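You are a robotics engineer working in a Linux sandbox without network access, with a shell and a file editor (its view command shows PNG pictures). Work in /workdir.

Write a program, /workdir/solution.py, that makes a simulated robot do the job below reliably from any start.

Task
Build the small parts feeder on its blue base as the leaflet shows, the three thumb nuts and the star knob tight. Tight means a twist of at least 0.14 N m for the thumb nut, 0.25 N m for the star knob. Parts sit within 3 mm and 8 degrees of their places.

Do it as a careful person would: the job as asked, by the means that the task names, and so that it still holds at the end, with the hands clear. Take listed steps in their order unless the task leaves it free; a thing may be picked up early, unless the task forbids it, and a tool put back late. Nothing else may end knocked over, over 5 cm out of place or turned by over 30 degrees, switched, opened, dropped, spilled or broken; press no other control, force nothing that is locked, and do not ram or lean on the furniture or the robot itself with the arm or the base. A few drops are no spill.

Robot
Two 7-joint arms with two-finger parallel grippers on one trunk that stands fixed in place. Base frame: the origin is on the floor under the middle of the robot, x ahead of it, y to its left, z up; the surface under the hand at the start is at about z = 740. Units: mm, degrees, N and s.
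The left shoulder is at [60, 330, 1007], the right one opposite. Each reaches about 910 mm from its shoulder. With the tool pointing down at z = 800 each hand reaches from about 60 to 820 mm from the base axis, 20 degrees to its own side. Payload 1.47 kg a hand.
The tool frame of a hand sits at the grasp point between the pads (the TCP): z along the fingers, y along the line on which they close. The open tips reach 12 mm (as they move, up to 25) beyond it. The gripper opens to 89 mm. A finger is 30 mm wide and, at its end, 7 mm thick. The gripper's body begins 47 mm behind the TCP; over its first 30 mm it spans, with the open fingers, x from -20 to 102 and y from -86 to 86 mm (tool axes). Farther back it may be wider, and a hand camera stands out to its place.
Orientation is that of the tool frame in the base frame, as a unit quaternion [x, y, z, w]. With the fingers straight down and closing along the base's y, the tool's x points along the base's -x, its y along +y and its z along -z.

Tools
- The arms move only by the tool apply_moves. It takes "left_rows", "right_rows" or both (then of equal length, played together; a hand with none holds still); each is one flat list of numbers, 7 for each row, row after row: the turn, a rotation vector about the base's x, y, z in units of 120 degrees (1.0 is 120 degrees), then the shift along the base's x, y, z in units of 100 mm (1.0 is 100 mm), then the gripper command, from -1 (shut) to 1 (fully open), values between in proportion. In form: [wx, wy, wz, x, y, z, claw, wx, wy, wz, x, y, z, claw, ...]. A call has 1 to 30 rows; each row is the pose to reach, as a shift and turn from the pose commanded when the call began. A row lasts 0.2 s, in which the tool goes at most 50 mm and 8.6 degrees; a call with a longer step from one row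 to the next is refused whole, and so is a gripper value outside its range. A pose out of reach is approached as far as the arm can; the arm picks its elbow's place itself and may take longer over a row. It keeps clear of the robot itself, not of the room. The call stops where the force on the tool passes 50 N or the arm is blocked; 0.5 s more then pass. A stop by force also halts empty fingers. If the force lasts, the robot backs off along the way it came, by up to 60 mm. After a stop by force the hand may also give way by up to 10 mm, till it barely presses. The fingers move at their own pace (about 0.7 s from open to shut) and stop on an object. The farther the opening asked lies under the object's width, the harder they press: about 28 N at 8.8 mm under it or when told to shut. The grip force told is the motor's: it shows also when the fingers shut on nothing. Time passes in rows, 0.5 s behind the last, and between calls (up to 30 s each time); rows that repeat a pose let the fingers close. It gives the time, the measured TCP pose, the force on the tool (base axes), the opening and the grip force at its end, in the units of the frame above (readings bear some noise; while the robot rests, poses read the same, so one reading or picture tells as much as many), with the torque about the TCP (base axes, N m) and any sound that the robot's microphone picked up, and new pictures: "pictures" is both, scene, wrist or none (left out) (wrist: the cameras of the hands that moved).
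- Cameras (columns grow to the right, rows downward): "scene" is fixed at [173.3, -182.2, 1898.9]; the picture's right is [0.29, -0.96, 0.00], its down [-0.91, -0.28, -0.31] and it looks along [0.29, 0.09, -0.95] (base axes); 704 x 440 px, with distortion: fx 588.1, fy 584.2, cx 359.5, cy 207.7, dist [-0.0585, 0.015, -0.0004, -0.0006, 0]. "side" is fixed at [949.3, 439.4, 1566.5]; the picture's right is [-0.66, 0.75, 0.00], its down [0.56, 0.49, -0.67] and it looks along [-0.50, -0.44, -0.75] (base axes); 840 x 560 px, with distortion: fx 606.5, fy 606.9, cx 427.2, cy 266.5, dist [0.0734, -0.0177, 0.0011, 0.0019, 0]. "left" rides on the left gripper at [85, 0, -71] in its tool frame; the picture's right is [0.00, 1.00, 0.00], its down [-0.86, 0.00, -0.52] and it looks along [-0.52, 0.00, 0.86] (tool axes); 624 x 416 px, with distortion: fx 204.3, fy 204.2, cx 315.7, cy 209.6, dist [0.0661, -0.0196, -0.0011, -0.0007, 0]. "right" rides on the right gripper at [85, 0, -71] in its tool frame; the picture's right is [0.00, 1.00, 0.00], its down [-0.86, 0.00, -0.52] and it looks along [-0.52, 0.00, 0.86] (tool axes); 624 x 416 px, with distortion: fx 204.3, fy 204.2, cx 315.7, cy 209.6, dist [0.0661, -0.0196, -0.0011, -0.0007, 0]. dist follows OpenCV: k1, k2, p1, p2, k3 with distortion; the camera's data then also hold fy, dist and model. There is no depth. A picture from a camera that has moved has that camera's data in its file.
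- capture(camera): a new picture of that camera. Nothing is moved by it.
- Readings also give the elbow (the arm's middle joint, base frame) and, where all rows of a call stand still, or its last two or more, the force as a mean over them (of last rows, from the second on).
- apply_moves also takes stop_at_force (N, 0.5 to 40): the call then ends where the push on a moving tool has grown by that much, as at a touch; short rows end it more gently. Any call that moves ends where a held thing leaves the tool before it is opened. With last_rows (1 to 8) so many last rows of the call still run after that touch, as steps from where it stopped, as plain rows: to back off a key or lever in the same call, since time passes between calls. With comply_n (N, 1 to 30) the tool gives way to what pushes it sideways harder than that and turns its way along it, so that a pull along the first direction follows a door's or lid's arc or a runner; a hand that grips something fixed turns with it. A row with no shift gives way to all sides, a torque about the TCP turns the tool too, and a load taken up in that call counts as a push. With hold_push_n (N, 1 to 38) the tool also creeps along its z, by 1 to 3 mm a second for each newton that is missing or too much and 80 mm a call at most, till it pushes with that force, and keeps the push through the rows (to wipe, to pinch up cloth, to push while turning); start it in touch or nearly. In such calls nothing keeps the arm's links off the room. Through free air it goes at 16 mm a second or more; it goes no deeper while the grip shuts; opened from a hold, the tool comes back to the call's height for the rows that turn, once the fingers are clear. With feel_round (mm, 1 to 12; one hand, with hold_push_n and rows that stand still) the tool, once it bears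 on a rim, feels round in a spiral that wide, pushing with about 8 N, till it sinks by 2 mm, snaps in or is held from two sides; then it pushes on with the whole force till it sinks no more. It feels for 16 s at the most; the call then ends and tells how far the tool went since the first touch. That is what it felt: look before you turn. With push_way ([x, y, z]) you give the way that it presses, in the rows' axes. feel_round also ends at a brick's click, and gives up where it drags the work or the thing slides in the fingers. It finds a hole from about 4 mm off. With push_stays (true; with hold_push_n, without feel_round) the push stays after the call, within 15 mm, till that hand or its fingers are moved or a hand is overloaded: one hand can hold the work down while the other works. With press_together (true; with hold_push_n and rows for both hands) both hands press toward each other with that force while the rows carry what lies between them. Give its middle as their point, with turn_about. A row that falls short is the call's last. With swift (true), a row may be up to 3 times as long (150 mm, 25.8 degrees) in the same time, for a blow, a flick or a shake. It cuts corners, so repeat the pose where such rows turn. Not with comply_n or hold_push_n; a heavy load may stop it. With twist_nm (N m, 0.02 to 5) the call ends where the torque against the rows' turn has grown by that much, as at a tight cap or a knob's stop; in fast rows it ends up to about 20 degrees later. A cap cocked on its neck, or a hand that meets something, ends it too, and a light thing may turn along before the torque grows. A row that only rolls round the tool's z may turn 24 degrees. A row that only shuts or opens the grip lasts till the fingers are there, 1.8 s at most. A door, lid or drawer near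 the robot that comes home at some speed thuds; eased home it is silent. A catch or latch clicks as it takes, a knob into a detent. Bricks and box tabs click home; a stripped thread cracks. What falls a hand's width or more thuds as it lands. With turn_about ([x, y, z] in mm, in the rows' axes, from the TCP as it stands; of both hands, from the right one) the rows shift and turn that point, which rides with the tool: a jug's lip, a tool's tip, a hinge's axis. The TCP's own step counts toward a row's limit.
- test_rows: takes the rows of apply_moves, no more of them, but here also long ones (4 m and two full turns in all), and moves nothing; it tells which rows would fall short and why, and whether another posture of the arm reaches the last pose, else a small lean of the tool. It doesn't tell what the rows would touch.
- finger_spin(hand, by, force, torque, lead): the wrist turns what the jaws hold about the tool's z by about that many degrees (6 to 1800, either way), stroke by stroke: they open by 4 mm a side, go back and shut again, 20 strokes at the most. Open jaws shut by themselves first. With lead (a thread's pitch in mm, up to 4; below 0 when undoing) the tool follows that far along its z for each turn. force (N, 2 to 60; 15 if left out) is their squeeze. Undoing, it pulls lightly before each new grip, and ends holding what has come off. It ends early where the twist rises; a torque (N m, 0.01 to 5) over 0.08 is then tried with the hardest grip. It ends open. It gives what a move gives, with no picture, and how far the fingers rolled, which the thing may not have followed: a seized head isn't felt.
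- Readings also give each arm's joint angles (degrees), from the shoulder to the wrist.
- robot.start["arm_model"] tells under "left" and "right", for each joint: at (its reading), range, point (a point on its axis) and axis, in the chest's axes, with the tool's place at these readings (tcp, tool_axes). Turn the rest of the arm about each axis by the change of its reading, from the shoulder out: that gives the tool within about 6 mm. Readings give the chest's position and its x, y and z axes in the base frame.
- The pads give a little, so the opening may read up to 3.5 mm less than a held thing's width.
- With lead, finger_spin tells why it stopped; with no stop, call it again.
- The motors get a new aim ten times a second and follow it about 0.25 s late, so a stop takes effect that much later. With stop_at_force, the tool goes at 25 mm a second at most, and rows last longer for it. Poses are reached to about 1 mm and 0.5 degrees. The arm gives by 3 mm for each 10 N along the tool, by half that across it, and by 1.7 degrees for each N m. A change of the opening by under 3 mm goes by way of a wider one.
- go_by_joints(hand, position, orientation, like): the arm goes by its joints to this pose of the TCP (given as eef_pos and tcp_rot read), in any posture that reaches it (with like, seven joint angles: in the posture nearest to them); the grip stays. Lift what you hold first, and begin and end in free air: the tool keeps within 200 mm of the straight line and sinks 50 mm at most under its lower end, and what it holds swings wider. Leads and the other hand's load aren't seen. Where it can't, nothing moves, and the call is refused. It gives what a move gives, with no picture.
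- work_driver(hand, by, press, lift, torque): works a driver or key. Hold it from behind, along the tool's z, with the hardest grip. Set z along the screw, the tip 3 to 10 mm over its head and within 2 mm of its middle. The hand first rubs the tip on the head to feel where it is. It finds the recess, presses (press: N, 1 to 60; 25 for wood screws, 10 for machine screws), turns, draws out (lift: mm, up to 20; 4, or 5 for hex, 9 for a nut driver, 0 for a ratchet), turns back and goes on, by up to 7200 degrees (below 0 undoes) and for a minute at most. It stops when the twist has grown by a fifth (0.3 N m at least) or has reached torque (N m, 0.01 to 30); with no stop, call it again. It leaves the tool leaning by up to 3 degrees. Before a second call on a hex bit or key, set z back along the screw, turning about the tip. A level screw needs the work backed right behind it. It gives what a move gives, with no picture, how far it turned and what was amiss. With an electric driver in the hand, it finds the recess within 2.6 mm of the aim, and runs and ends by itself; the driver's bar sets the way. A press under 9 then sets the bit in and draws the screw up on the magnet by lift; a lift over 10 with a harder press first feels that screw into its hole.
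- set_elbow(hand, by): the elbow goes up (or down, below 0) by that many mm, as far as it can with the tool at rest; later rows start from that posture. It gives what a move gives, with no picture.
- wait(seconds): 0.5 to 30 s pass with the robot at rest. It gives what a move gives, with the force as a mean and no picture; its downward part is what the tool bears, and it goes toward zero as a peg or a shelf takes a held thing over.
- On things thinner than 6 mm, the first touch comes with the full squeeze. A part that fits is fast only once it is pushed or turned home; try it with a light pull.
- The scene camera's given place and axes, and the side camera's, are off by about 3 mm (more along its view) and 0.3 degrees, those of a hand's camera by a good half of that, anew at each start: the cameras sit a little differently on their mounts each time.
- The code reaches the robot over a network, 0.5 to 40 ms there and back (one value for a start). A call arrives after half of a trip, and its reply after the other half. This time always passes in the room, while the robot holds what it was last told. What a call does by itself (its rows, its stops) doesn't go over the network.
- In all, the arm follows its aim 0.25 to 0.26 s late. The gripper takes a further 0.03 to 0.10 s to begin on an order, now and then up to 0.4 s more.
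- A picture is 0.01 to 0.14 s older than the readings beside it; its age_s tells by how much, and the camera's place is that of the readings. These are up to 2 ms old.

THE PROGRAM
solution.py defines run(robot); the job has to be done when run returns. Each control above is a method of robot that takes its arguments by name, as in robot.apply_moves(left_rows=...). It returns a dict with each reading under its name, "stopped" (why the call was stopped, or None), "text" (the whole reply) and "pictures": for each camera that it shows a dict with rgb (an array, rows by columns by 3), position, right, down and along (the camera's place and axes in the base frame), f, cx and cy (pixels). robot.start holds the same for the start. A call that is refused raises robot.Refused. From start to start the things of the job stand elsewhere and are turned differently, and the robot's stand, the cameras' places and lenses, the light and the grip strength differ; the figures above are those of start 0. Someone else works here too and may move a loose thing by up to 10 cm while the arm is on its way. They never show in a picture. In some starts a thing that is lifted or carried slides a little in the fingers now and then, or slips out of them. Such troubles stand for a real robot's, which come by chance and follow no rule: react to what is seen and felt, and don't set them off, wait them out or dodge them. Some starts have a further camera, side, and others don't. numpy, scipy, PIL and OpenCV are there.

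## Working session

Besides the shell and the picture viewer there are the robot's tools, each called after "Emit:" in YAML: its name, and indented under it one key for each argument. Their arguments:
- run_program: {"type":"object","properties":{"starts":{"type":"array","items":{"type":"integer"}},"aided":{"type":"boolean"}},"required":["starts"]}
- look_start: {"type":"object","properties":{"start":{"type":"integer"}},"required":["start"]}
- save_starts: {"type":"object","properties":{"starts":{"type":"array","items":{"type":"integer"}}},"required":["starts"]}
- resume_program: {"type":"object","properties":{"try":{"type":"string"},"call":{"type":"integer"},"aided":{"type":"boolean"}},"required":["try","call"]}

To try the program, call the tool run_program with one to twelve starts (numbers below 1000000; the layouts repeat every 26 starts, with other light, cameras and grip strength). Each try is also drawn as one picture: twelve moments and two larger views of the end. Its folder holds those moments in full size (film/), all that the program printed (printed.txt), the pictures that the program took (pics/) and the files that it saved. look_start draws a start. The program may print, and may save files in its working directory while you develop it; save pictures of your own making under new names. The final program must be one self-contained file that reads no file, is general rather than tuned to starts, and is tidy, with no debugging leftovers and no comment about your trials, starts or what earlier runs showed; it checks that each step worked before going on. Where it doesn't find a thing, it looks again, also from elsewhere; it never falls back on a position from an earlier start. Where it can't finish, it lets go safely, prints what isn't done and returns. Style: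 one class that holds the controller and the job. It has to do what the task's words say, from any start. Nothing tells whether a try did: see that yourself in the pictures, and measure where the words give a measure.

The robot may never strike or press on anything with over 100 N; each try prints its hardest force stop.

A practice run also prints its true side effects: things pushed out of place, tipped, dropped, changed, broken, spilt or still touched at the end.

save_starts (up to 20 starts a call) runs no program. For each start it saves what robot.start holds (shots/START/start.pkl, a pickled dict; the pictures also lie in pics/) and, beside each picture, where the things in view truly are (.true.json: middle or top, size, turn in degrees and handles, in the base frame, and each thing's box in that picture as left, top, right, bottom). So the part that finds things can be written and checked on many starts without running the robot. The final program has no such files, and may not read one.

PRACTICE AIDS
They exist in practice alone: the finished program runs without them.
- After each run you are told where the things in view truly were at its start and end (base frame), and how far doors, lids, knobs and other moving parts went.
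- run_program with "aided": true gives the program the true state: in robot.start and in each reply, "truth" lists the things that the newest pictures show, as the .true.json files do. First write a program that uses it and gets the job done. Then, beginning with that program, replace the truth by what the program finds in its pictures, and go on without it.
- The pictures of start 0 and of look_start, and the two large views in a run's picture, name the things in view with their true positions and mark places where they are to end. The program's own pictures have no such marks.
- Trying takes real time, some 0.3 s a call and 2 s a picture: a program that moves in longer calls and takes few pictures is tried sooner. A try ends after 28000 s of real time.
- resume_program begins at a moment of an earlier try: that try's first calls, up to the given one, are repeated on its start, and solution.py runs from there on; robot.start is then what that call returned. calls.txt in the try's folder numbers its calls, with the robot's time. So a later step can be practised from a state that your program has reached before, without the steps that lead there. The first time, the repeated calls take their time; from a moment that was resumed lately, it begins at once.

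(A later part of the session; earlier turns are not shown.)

```bash
cd /workdir && wc -l src/*.py && ls
```

```text
   360 src/a_geometry.py
   140 src/b_arm.py
   166 src/c_camera.py
   324 src/d_search.py
   173 src/e_job.py
   176 src/m_motion.py
   200 src/n_look.py
   108 src/o_plan.py
   237 src/p_work.py
  1884 total
ba.py
ba0.py
boot.py
boot0.pkl
boot1.pkl
build.py
caltest.py
collect_main.py
dbg1.py
dev_tail.py
ds.py
e1.py
ed.py
ei.py
ev.py
fit0.py
fit1.py
fit2.pkl
fit2.py
fit3.py
fit4.pkl
fit4.py
fit5.pkl
fit5.py
fit6.py
geo.py
leaf.py
learn.py
lg.py
lib.py
lib0.py
mock.py
mon.log
mon.sh
mont.py
o1.txt
o2.txt
ortho.py
pics
plantest.py
resume.py
runs
shots
show1.py
solution.py
src
src_old1
src_old2
src_old3
start0
t1.py
t2.py
t3.py
t4.py
t5.py
tr.py
tv.py
v
vdev.py
x1.py
x10.py
x11.py
x12.py
x2.py
x3.py
x4.py
x5.py
x6.py
x7.py
x8.py
x9.py
```

```bash
cd /workdir && cat src/a_geometry.py src/e_job.py
```

```text
"""Builds the small parts feeder with two arms.

Every part is a small solid model whose pose is found by matching its edges and colours in
several pictures. Grasps and paths are checked against those models, parts that lie wrongly
are stood up on a free spot first, and every step is looked at before the next one begins.
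Units are mm, degrees and N; poses are 4 x 4 matrices in the base frame.
"""
import functools
import itertools
import re
from types import SimpleNamespace as Record

import cv2
import numpy as np
from numpy.linalg import inv as inverse
from scipy.spatial import cKDTree
from scipy.spatial.transform import Rotation

# ---------------------------------------------------------------- poses and solids


def turn(axis, degrees):
    """Rotation matrices about x, y or z (0, 1, 2) for one angle or many."""
    angle = np.radians(degrees)
    i, j = (axis + 1) % 3, (axis + 2) % 3
    matrix = np.zeros(np.shape(angle) + (3, 3))
    matrix[..., axis, axis] = 1
    matrix[..., i, i] = matrix[..., j, j] = np.cos(angle)
    matrix[..., j, i] = np.sin(angle)
    matrix[..., i, j] = -np.sin(angle)
    return matrix


def frame(rotation, position):
    result = np.eye(4)
    result[:3, :3], result[:3, 3] = rotation, position
    return result


def pose(x=0, y=0, z=0, yaw=0, pitch=0, roll=0):
    return frame(turn(2, yaw) @ turn(1, pitch) @ turn(0, roll), (x, y, z))


def apply(a, points):
    return np.asarray(points, float) @ a[:3, :3].T + a[:3, 3]


def shifted(a, shift):
    return frame(a[:3, :3], a[:3, 3] + shift)


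def raised(a, height):
    return shifted(a, (0, 0, height))


def twist(vector):
    """The pose given by a shift (mm) and a rotation vector (degrees)."""
    return frame(cv2.Rodrigues(np.radians(np.asarray(vector[3:], float)))[0], vector[:3])


def difference(a, b):
    """The shift and the rotation vector, in base axes, that take pose b to pose a."""
    spin = Rotation.from_matrix(a[:3, :3] @ b[:3, :3].T).as_rotvec(degrees=True)
    return np.r_[a[:3, 3] - b[:3, 3], spin]


def dot(a, b):
    return np.einsum("...i,...i", a, b)


def norm(vectors):
    return np.sqrt(dot(vectors, vectors))


def unit(vectors):
    return vectors / (norm(vectors)[..., None] + 1e-12)


def wrap(degrees):
    return (degrees + 180) % 360 - 180


def bearing(vector):
    return np.degrees(np.arctan2(vector[1], vector[0]))


def angle_between(a, b):
    return np.degrees(np.arccos(np.clip(dot(unit(a), unit(b)), -1, 1)))


def lean(a):
    """How far the pose's z is from pointing up."""
    return np.degrees(np.arccos(np.clip(a[2, 2], -1, 1)))


def swing(a, b):
    """The shortest rotation that takes direction a to direction b."""
    return Rotation.align_vectors([b], [a])[0].as_matrix()


def solid(kind, size, material, place, drawn):
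    return Record(kind=kind, size=np.array(size, float), material=material, place=place, back=inverse(place),
                  reach=norm(size if kind == "box" else size[1:3]) + 1, drawn=drawn)


def moved(solids, place):
    return [solid(s.kind, s.size, s.material, place @ s.place, s.drawn) for s in solids]


def box(x, y, z, material, place=pose(), drawn=True):
    """A box with the given spans; a single number stands for a span about zero."""
    spans = np.array([(-s, s) if np.isscalar(s) else sorted(s) for s in (x, y, z)], float)
    return solid("box", np.diff(spans)[:, 0] / 2, material, place @ pose(*spans.mean(1)), drawn)


def ring(inner, outer, z, material, place=pose(), top=None, drawn=True):
    """A tube about z, or a cone if its outer radius at the top differs."""
    size = (inner, outer, (z[1] - z[0]) / 2, top or outer)
    return solid("ring", size, material, place @ pose(z=np.mean(z)), drawn)


def rectangle(x, y, z, place=pose()):
    return apply(place, [(-x, -y, z), (x, -y, z), (x, y, z), (-x, y, z), (-x, -y, z)])


def polygon(radius, z, corners=0, place=pose()):
    """A closed line round z: a regular polygon, or a circle if no corner count is given."""
    angle = np.linspace(0, 2 * np.pi, (corners or int(12 + radius)) + 1)
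    return apply(place, np.c_[radius * np.sin(angle), radius * np.cos(angle), z + 0 * angle])


def distance(solids, points):
    """Signed distance from each point to the nearest of the solids."""
    nearest, points = np.full(len(points), np.inf), np.transpose(points)
    for s in solids:
        p = s.back[:3, :3] @ points + s.back[:3, 3:]
        if s.kind == "box":
            over = np.abs(p) - s.size[:, None]
        else:
            inner, outer, half, top = s.size
            r = np.sqrt(p[0] ** 2 + p[1] ** 2)
            wall = r - outer - (top - outer) * np.clip(p[2] / half / 2 + 0.5, 0, 1)
            over = np.array([np.maximum(wall, inner - r) if inner else wall, np.abs(p[2]) - half])
        nearest = np.minimum(nearest, np.sqrt((np.maximum(over, 0) ** 2).sum(0)) + np.minimum(over.max(0), 0))
    return nearest


def near_line(solids, points, eye):
    """Those of the solids that come close to the lines from the points to an eye."""
    if len(solids) == 0 or len(points) == 0:
        return []
    middle = points.mean(0)
    centres = np.array([s.place[:3, 3] for s in solids]) - middle
    share = np.clip(centres @ (eye - middle) / norm(eye - middle) ** 2, 0, 1)
    room = norm(centres - np.outer(share, eye - middle)) - (1 - 0.8 * share) * norm(points - middle).max()
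    return [s for s, left in zip(solids, room) if left < s.reach]


def hidden(solids, points, eye, shrink=0.25):
    """Which points the solids hide from the eye."""
    result, rays = np.zeros(len(points), bool), (points - eye).T + 1e-7
    for s in near_line(solids, points, eye):
        start, way = apply(s.back, eye)[:, None], s.back[:3, :3] @ rays
        if s.kind == "box":
            middle, half = -start / way, (s.size[:, None] - shrink) / np.abs(way)
            result |= np.maximum((middle - half).max(0), 0) < np.minimum((middle + half).min(0), 1)
        else:
            inner, outer, half, top = s.size
            middle, half = -start[2] / way[2], (half - shrink) / np.abs(way[2])
            enter, leave = np.maximum(middle - half, 0), np.minimum(middle + half, 1)
            a, b, c = way[0] ** 2 + way[1] ** 2, start[:2, 0] @ way[:2], (start[:2] ** 2).sum()
            near, first, last = ((a * t + 2 * b) * t + c for t in (np.minimum(np.maximum(-b / a, enter), leave), enter, leave))
            result |= ((enter < leave) & (near < (min(outer, top) - shrink) ** 2)
                       & (np.maximum(first, last) > (inner + shrink) ** 2 * (inner > 0)))
    return result


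def outline(s):
    """The edges of a solid as lines of points."""
    if s.kind == "ring":
        inner, outer, half, top = s.size
        circles = [(outer, -half), (top, half)] + [(inner, -half), (inner, half)] * int(inner > 0)
        return [polygon(r, z, place=s.place) for r, z in circles]
    x, y, z = s.size
    uprights = [apply(s.place, [(i, j, -z), (i, j, z)]) for i in (-x, x) for j in (-y, y)]
    return [rectangle(x, y, -z, s.place), rectangle(x, y, z, s.place)] + uprights


def middles(low, high, step):
    """Evenly spread values between two bounds, about a step apart, and their true spacing."""
    count = max(1, round((high - low) / step))
    return low + (np.arange(count) + 0.5) * (high - low) / count, (high - low) / count


def skin(s, step):
    """Rows of point, outward normal and area that cover a solid's surface."""
    rows = []
    if s.kind == "box":
        for k, side in itertools.product(range(3), (-1, 1)):
            i, j = (k + 1) % 3, (k + 2) % 3
            (us, du), (vs, dv) = (middles(-s.size[n], s.size[n], step) for n in (i, j))
            face = np.zeros((len(us) * len(vs), 7))
            face[:, [i, j]] = list(itertools.product(us, vs))
            face[:, k], face[:, 3 + k], face[:, 6] = side * s.size[k], side, du * dv
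            rows.append(face)
    else:
        inner, outer, half, top = s.size
        profile = np.array([(inner, -half), (outer, -half), (top, half), (inner, half), (inner, -half)])
        for a, b in zip(profile[:4 if inner else 3], profile[1:]):
            along = unit(b - a)
            lengths, width = middles(0, norm(b - a), step)
            for r, z in a + lengths[:, None] * along:
                angle, arc = middles(0, 2 * np.pi, min(step / r, 1))
                c, n, one = np.cos(angle), np.sin(angle), np.ones(len(angle))
                rows.append(np.c_[r * c, r * n, z * one, along[1] * c, along[1] * n,
                                  -along[0] * one, r * arc * width * one])
    rows = np.vstack(rows)
    return np.c_[apply(s.place, rows[:, :3]), rows[:, 3:6] @ s.place[:3, :3].T, rows[:, 6]]


def edge_rows(line, step, normal=(0, 0, 0), sideways=(0, 0, 0)):
    """Rows of point, direction and length along a line, and two vectors that tell when it is a silhouette."""
    rows = []
    for a, b in zip(line[:-1], line[1:]):
        lengths, length = middles(0, norm(b - a), step)
        rows += [(*(a + unit(b - a) * t), *unit(b - a), length, *normal, *sideways) for t in lengths]
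    return rows


def flank_rows(s, step):
    """Edge rows for the lines along a ring's outer wall, any of which may become its silhouette."""
    _, outer, half, top = s.size
    rows, count = [], int(12 + outer)
    for yaw in np.arange(count) * 360 / count:
        place = s.place @ pose(yaw=yaw)
        normal = place[:3, :3] @ (1, 0, (outer - top) / (2 * half))
        rows += edge_rows(apply(place, [(outer, 0, -half), (top, 0, half)]), step, normal,
                          place[:3, 1] * np.tan(np.pi / count))
    return rows


def shape(solids, lines=(), step=2.5, period=360, mark=None, holes=(), rests=(0,)):
    """A model: its solids, points on its edges and on its surface, the angle about z after which it looks
    the same (None for fixtures, which face the robot), the material by which it is spotted, the poses and
    radii of its dark holes, and the pitches at which it may rest on a level surface."""
    drawn = [s for s in solids if s.drawn]
    edges = [row for line in [*lines, *(line for s in drawn for line in outline(s))] for row in edge_rows(line, step)]
    edges = np.array(edges + [row for s in drawn if s.kind == "ring" for row in flank_rows(s, step)])
    edges = edges[distance(solids, edges[:, :3]) > -0.3]
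    skins = [skin(s, step * 1.3) for s in solids]
    material = np.concatenate([[MATERIALS.index(s.material)] * len(rows) for s, rows in zip(solids, skins)])
    surface = np.c_[np.vstack(skins), material]
    surface = surface[distance(solids, surface[:, :3] + 0.3 * surface[:, 3:6]) > 0]
    corners = np.vstack([line for s in solids for line in outline(s)])
    centre = (corners.min(0) + corners.max(0)) / 2
    cloud = np.vstack([surface[:, :3], edges[norm(edges[:, 7:10]) == 0, :3], corners])
    return Record(solids=solids, edges=edges, surface=surface, cloud=cloud, corners=corners, centre=centre,
                  radius=norm(corners - centre).max(), period=period, mark=mark, holes=holes, rests=rests, aspects=None)


def unhidden(model, rows, eye, blockers, place):
    """The rows of a model whose points an eye (in the model's frame) sees past the model and the blockers."""
    rows = rows[~hidden(model.solids, rows[:, :3], eye)]
    return rows[~hidden(blockers, apply(place, rows[:, :3]), apply(place, eye))]


def seen_edges(model, eye, blockers=(), place=pose()):
    edges, way = model.edges, eye - model.edges[:, :3]
    return unhidden(model, edges[np.abs(dot(way, edges[:, 7:10])) <= np.abs(dot(way, edges[:, 10:]))], eye, blockers, place)


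def seen_surface(model, eye, blockers=(), place=pose()):
    surface = model.surface
    return unhidden(model, surface[dot(eye - surface[:, :3], surface[:, 3:6]) > 0], eye, blockers, place)


# ---------------------------------------------------------------- the parts

# Each material's mean colour features, the lower triangle of their spread, and its share of a picture.
COLOURS = {
    "teal": (-0.55, -0.78, 0.29, 0.26, 0.16, 0.18, -0.02, -0.023, 0.025, 5),
    "yellow": (-0.17, 0.12, -0.75, 0.24, 0.04, 0.05, 0, -0.17, 0.15, 0.5),
    "black": (-1.25, -0.5, 0.16, 0.36, 0.12, 0.11, -0.01, -0.045, 0.04, 2),
    "copper": (-0.88, 0.43, -0.56, 0.2, 0, 0.1, 0.05, -0.16, 0.07, 0.5),
    "steel": (-0.13, -0.2, 0.16, 0.34, 0.125, 0.065, -0.012, -0.032, 0.027, 4),
    "olive": (-0.4, -0.16, -0.34, 0.29, 0.1, 0.04, -0.01, -0.013, 0.06, 0.5),
    "brass": (-0.22, 0.09, -0.31, 0.25, 0.02, 0.055, 0.035, -0.06, 0.055, 0.5),
    "pale": (-0.12, -0.125, 0.105, 0.22, 0.06, 0.032, 0, -0.011, 0.016, 12),
    "white": (0.28, -0.04, 0.11, 0.15, 0.015, 0.018, 0, -0.005, 0.016, 1),
    "paper": (0.15, -0.045, 0.105, 0.2, 0.04, 0.02, 0, -0.005, 0.017, 3),
    "green": (-0.46, -1.0, -0.27, 0.26, 0.08, 0.28, 0.02, 0.07, 0.045, 0.5),
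    "blue": (-0.6, -0.88, 0.53, 0.27, 0.05, 0.28, 0, -0.08, 0.045, 0.5),
    "table": (-0.06, -0.025, 0, 0.22, 0.06, 0.022, 0, -0.003, 0.016, 40),
}
MATERIALS = list(COLOURS)
DOWN = pose(pitch=180)
THIRDS = [pose(yaw=a) for a in (0, 120, 240)]
POCKETS = [third @ pose(y=54) for third in THIRDS]
STUD = pose(x=7.2)
LUGS = {name: pose(yaw=a) @ pose(x=95) for name, a in (("light gate", 305), ("air jet", 235), ("track wiper", 180))}
LEAVES = pose(x=-1.5, z=34.6, pitch=20.5)
OUTLET = pose(yaw=10.5)
SHAPES = {
    "feeder base": shape(
        [ring(0, 86, (8, 22.9), "teal"), ring(0, 77.8, (22.9, 33.5), "teal"),
         box(19.6, (-92.7, -85), (8.5, 21.5), "yellow"), ring(0, 70, (0, 8), "black", drawn=False)],
        [rectangle(23.2, 19.3, 33.5)] + [rectangle(17.1, 12.1, 33.5, p) for p in POCKETS], step=5),
    "magnet coil": shape(
        [box(21.7, 17.7, (0, 12.3), "black"), box(17.2, 13.2, (12.3, 52), "copper"),
         box(19, 16, (52, 53.4), "black"), box(13, 10, (53.4, 65.7), "black")], step=3.5, period=180, mark="copper"),
    "spring pack": shape(
        [box(15.9, 10.9, (0, 16), "steel"), box(9.8, 10.9, (56.2, 70), "steel", STUD),
         ring(0, 2.9, (70, 88.8), "steel", STUD), box((2, 3.6), 10.1, 25, "olive", LEAVES),
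         box((-3.6, -2), 10.1, 25, "olive", LEAVES)], step=3.5, mark="olive"),
    "drive plate": shape(
        [ring(0, 71.6, (0, 7), "steel"), ring(0, 21, (7, 34.1), "steel"),
         ring(0, 12, (34.1, 38.3), "steel", drawn=False), ring(0, 4.9, (38.3, 74.5), "steel")],
        [polygon(14, 38.3, 6)] + [polygon(3.4, 7, place=p @ STUD) for p in POCKETS], step=5, period=120,
        holes=[(raised(p @ STUD, 7), 3.4) for p in POCKETS]),
    "thumb nut": shape(
        [ring(3, 9.55, (3.9, 14.8), "brass"), ring(3, 5.6, (0, 3.9), "brass")], step=1.8, period=0, mark="brass",
        holes=[(pose(z=14.8), 3), (DOWN, 3)], rests=(0, 43, 90, 180)),
    "drive cover": shape([ring(79.2, 82, (0, 87.8), "pale")], step=6, period=0),
    "feeder bowl": shape(
        [ring(77.8, 81, (0, 44.1), "steel", drawn=False), ring(13.5, 77.8, (0, 4.2), "steel", drawn=False),
         box((79, 113), 8.3, (34.5, 43.5), "steel", OUTLET)]
        + [box((-15, 10), 9, (21, 23.7), "steel", lug) for lug in LUGS.values()]
        + [box(4, 4, (23.7, 36.2), "steel", lug) for lug in LUGS.values()]
        + [box(2.5, 2.5, (36.2, 40), "steel", lug, drawn=False) for lug in LUGS.values()]
        + [box((66, 78), 14, (0, 4 + (a - 50) / 11), "steel", pose(yaw=a), drawn=False) for a in range(60, 380, 20)],
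        [polygon(77.8, 44.1), polygon(81, 44.1), polygon(81, 0), polygon(14.4, 4.2, 6)]
        + [rectangle(2.5, 2.5, 40, lug) for lug in LUGS.values()], step=5),
    "centre cone": shape(
        [ring(0, 27.1, (0, 9.3), "white"), ring(5.3, 27.1, (9.3, 18), "white", top=14.6)], step=3, period=0, mark="white",
        rests=(0, 90, 145, 180)),
    "clamp washer": shape([ring(5.7, 13.9, (0, 3), "steel")], step=2, period=0),
    "star knob": shape(
        [ring(0, 9.6, (0, 17.3), "black"), ring(0, 15.5, (17.3, 29.3), "black", drawn=False)]
        + [ring(0, 6.8, (17.3, 29.3), "black", pose(yaw=a) @ pose(x=14)) for a in range(0, 360, 60)], period=60, mark="black"),
    "track wiper": shape(
        [box(9, 9, (0, 34), "green"), box((9, 27), 7, (26.3, 29), "steel"),
         box((25.4, 27), 7, (10, 26.3), "steel")], [rectangle(5.2, 5.2, 0)], mark="green"),
    "air jet": shape(
        [box(9, 9, (0, 34), "blue"), ring(0, 1.5, (0, 14.5), "copper", pose(9, 0, 28.1, pitch=90)),
         ring(0, 1.5, (0, 8.5), "copper", pose(23, -0.4, 28.1, yaw=-75, pitch=137))], [rectangle(5.2, 5.2, 0)], mark="blue"),
    "light gate": shape(
        [box(9, 9, (0, 34), "yellow"), box((9, 34.2), 4.4, (26.2, 33), "yellow"),
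         box((30.6, 34.2), 4.4, (15.3, 26.2), "yellow")], [rectangle(5.2, 5.2, 0)], mark="yellow"),
    "holders": shape(
        [box(40, (-40, 390), (0, 8), "pale"), box((74, 296.5), (-30, 45), (0, 8), "pale"),
         ring(0, 8, (8, 16), "pale", drawn=False), ring(0, 4.5, (16, 20), "pale", drawn=False)]
        + [box(x, y, (8, 13.5), "pale", pose(y=middle), drawn=False) for middle in (228, 290.5, 353)
           for x, y in (((-16.5, -12.5), 21.5), ((12.5, 16.5), 21.5), (12.5, (-21.5, -17.5)), (12.5, (17.5, 21.5)))]
        + [ring(0, 2.4, (8, 13), "pale", pose(y=y), drawn=False) for y in (56, 108, 160)]
        + [box(3.6, 3.6, (8, 15), "pale", pose(x=x), drawn=False) for x in (114, 184, 254)],
        step=6, period=None),
    "leaflet": shape(
        [box((0, 2), 211, (0, 301), "paper", pose(z=6, pitch=30)), box((3, 170), 211, (0, 5), "paper", drawn=False)],
        step=12, period=None),
}


# ---------------------------------------------------------------- grips and steps

QUARTERS = range(0, 360, 90)
PITCHES = range(-180, 180, 15)


def pinch(point, width, yaw, depth, pitch=0, shift=0, cost=0, fits=False, roll=0):
    """A tool pose in a part's frame. The pads close on a point, with the tips so deep beyond it and their
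    middle shifted aside. Only a grip that fits is used to put the part into the feeder."""
    tool = pose(*point, yaw=yaw, roll=roll) @ pose(pitch=pitch) @ DOWN @ pose(x=shift, z=depth - tip_depth(width))
    return Record(pose=tool, point=np.array(point, float), width=width, yaw=yaw, fits=fits, cost=cost + (shift / 10) ** 2)


def from_above(point, width, yaws, depths, shifts=(0,), cost=0, pitches=(0, -12, 12, -25, 25)):
    return [pinch(point, width, yaw, depth, pitch, shift, cost + 0.5 * (depths[0] - depth) + abs(pitch) / 4, True)
            for yaw in yaws for depth in depths for shift in shifts for pitch in pitches]


def from_all_sides(point, width, yaws, depths=(9, 6, 4), cost=0):
    return [pinch(point, width, yaw, depth, pitch, shift, cost + 0.4 * (depths[0] - depth))
            for yaw in yaws for depth in depths for pitch in PITCHES for shift in (0, -6, 6, -11, 11)]


def when_lying(point, width, yaws, roll=0):
    """Shallow grips for drawing a lying part out of a tight place; rolled by 90 degrees, they close on its ends."""
    return [pinch(point, width, yaw, depth, pitch, shift, 3 - 0.4 * depth, roll=roll)
            for yaw in yaws for depth in (5, 2, -0.5) for pitch in PITCHES[::2] for shift in (0, -6, 6, -11, 11)]


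def by_the_rim(radius, height, wall, bearings, depths):
    return [grip for angle in bearings for grip in from_above(
        turn(2, angle) @ (radius, 0, height), wall, (angle + 90, angle - 90), depths)]


def tool_grips(reach, height):
    """Grips for a track tool whose arm ends so far from its body's middle, at that height."""
    return (from_above((0, 0, 28), 18, (0,), (8, 4.5), (4.5, 8)) + from_above((0, 0, 28), 18, (180,), (8, 4.5), (-4.5, -8))
            + from_all_sides((0, 0, 24), 18, (0, 180)) + from_all_sides(((reach - 9) / 2, 0, height), reach + 9, (90, 270), cost=1)
            + when_lying((0, 0, 17), 34, (0, 180), 90) + when_lying((0, 0, 4), 18, (90, 270)))


def part(grips, entry, sure, short=0, push=0, leans=(0,), **thread):
    """How a part is handled. Entry is the height above its seat at which it meets its counterpart, and
    short the height at which a thread or the fingers stop it. Sure is the match that confirms it in close
    pictures, push the force that seats it, and leans are those at which it may be let go on the table."""
    return Record(grips=grips, entry=entry, sure=sure, short=short, push=push, leans=leans, thread=thread)


PARTS = {
    "feeder base": part([], entry=0, sure=0.6),
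    "magnet coil": part(
        from_above((0, 0, 60), 20, (0, 180), (5.5, 2)) + from_above((0, 0, 60), 26.6, (90, 270), (5.5, 2), cost=1)
        + from_all_sides((0, 0, 32), 27, (0, 180)) + from_all_sides((0, 0, 32), 34.4, (90, 270)),
        entry=10, sure=0.5, push=10),
    "spring pack": part(
        from_above((7.2, 0, 63), 22, (0, 180), (9, 5), (0, -6, 6)) + from_above((7.2, 0, 63), 20, (90, 270), (6,), cost=1)
        + from_all_sides((7.2, 0, 63), 22, (0, 180)) + from_all_sides((7.2, 0, 63), 20, (90, 270))
        + when_lying((0, 0, 8), 33, (90, 270)) + when_lying((7.2, 0, 63), 20, (90, 270)),
        entry=10, sure=0.25, push=10),
    "drive plate": part(
        from_above((0, 0, 22), 41.5, ROUND, (9, 7)) + from_all_sides((0, 0, 22), 41.5, ROUND, (6,)),
        entry=19, sure=0.7, push=10),
    "thumb nut": part(
        from_above((0, 0, 9), 19, ROUND, (3, 1.5), pitches=(0,)) + from_all_sides((0, 0, 9), 19, ROUND, (6, 4))
        + when_lying((0, 0, 7.4), 14.7, (0, 180), 90) + when_lying((0, 0, 9), 19, QUARTERS),
        entry=12, sure=0.5, short=7, leans=(0, 15, 90, 105), lead=1.0, tight=0.14),
    "drive cover": part(by_the_rim(80.7, 79, 3.5, ROUND, (8,)), entry=10, sure=0.7, short=7),
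    "feeder bowl": part(by_the_rim(80, 29, 4, (*range(60, 160, 20), 207, 270, 335), (15, 7)), entry=4.5, sure=0.5),
    "centre cone": part(
        from_above((0, 0, 5), 54, ROUND, (3, 0)) + from_all_sides((0, 0, 5), 54, ROUND, (6, 3)),
        entry=37, sure=0.9, push=6, leans=(0, 15, 90, 105)),
    "clamp washer": part(from_above((0, 0, 1.5), 27.8, ROUND, (4.5, 1)), entry=19, sure=0.4, short=4),
    "star knob": part(
        from_above((0, 0, 23), 37.8, range(0, 360, 60), (8,), pitches=(0,)) + from_all_sides((0, 0, 23), 37.8, range(0, 360, 60)),
        entry=16, sure=0.35, short=11, leans=(0, 90, 105), lead=1.5, tight=0.25),
    "light gate": part(tool_grips(34.2, 25), entry=16, sure=0.6, push=15),
    "air jet": part(tool_grips(25.5, 26), entry=16, sure=0.6, push=15),
    "track wiper": part(tool_grips(27, 22), entry=16, sure=0.6, push=15),
}
# The leaflet's steps: each part, the thing that carries it, and its seat in that thing's frame.
STEPS = [Record(name=name, carrier=carrier, seat=seat) for name, carrier, seats in (
    ("magnet coil", "feeder base", [pose(z=24)]),
    ("spring pack", "feeder base", [raised(pocket, 24) for pocket in POCKETS]),
    ("drive plate", "feeder base", [pose(z=94)]),
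    ("thumb nut", "drive plate", [raised(pocket @ STUD, 7) for pocket in POCKETS]),
    ("drive cover", "feeder base", [pose(z=24)]),
    ("feeder bowl", "drive plate", [pose(z=34)]),
    ("centre cone", "feeder bowl", [pose(z=4)]),
    ("clamp washer", "feeder bowl", [pose(z=22)]),
    ("star knob", "feeder bowl", [pose(z=25)]),
    *((name, "feeder bowl", [raised(LUGS[name], 24) @ pose(yaw=180)]) for name in LUGS)) for seat in seats]
SEARCH_ORDER = ["drive cover", "feeder bowl", "drive plate", "holders", "magnet coil", "spring pack", "light gate",
                "track wiper", "air jet", "thumb nut", "centre cone", "star knob", "clamp washer"]
WASHER_POST = pose(z=16)


def facing_out(x, y, z, tilt=0):
    """A tool pose with the camera on the far side, the fingers tilted away from the robot."""
    return pose(x, y, z, pitch=-tilt) @ pose(yaw=180) @ DOWN


def new_thing(name, place, quality):
    """A thing in the room. Its pose is stale while it is lost; its step is set once it is built in."""
    return Record(name=name, model=SHAPES[name], pose=place, quality=quality, lost=False, step=None, grip=None, grasp=None)


def alike(model, place):
    """The poses in which a model looks as it does at a pose."""
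    return [place @ pose(yaw=angle) for angle in range(0, 360, model.period or 30)]


def nearest_alike(model, place, other):
    """Of all poses in which a model looks as it does at a pose, the one nearest to another."""
    yaw = bearing(place[:3, :2].T @ other[:3, 0])
    return place @ pose(yaw=round(yaw / model.period) * model.period if model.period else yaw)


def grounded(model, place):
    """A pose set down on the table or a holder, if it is within a picture's error of that."""
    gaps = TABLE + np.array([0, 8, 16]) - lowest(model, place)
    return raised(place, gaps[np.abs(gaps) < 2.5].sum())


def squared(model, place):
    """A pose that looks the same, with a round thing's y axis level."""
    return place @ pose(yaw=bearing(place[2, :2])) if model.period == 0 and 9 < lean(place) < 171 else place


def flattened(place):
    """A pose at the origin, turned the shortest way until one of its axes is plumb."""
    axis = place[:3, np.abs(place[2, :3]).argmax()]
    return frame(swing(axis, (0, 0, np.sign(axis[2]))) @ place[:3, :3], (0, 0, 0))


def workable(tool):
    """Whether the fingers point downward and close along a nearly level line."""
    return tool[2, 2] < -0.17 and abs(tool[2, 1]) < 0.6


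def cheaper(best, pickup, leave, goal, fits, extra=0):
    """The better of a move and a new one, which takes a thing by that pickup and leaves it at the goal."""
    if leave is None:
        return best
    cost = pickup.cost + leave.cost + extra + np.abs(leave.joints - pickup.take.joints).max() / 150
    return best if best and best.cost <= cost else Record(**{**vars(pickup), "cost": cost}, leave=leave, goal=goal, fits=fits)


def vantages(hand, point, reach):
    """Tool poses whose camera has a point well in its picture from about so far off, and a cost for each."""
    outward = bearing(point - SHOULDER[hand])
    rotations = [(turn(2, outward) @ turn(1, -tilt) @ turn(2, yaw) @ DOWN[:3, :3], tilt)
                 for tilt in (0, 20, 40) for yaw in range(0, 360, 45)]
    ways = [turn(2, outward + angle) @ turn(1, slant)[:, 2] for slant in (15, 30, 45) for angle in ROUND]
    return [(frame(rotation, point + way * reach * far - rotation @ HAND_CAMERA[:3, 3]), tilt / 30 + 4 * (far - 1))
            for rotation, tilt in rotations for way in ways for far in (1, 1.25, 1.6, 2.1)
            if way @ rotation @ HAND_CAMERA[:3, 2] < -0.85]


class FeederBuilder:
    """Looks, plans and moves; build() does the job."""

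    def __init__(self, robot):
        self.robot, self.reading = robot, dict(robot.start)
        self.aim = {hand: self.tool(hand) for hand in HANDS}
        self.claw = dict.fromkeys(HANDS, OPEN)
        self.mounts = {camera: np.eye(4) for camera in robot.start["pictures"]}
        self.tints = {}
        self.things, self.failures = [], []
        self.base = self.held = None
        self.hand = HANDS[0]
        self.area = BENCH
```

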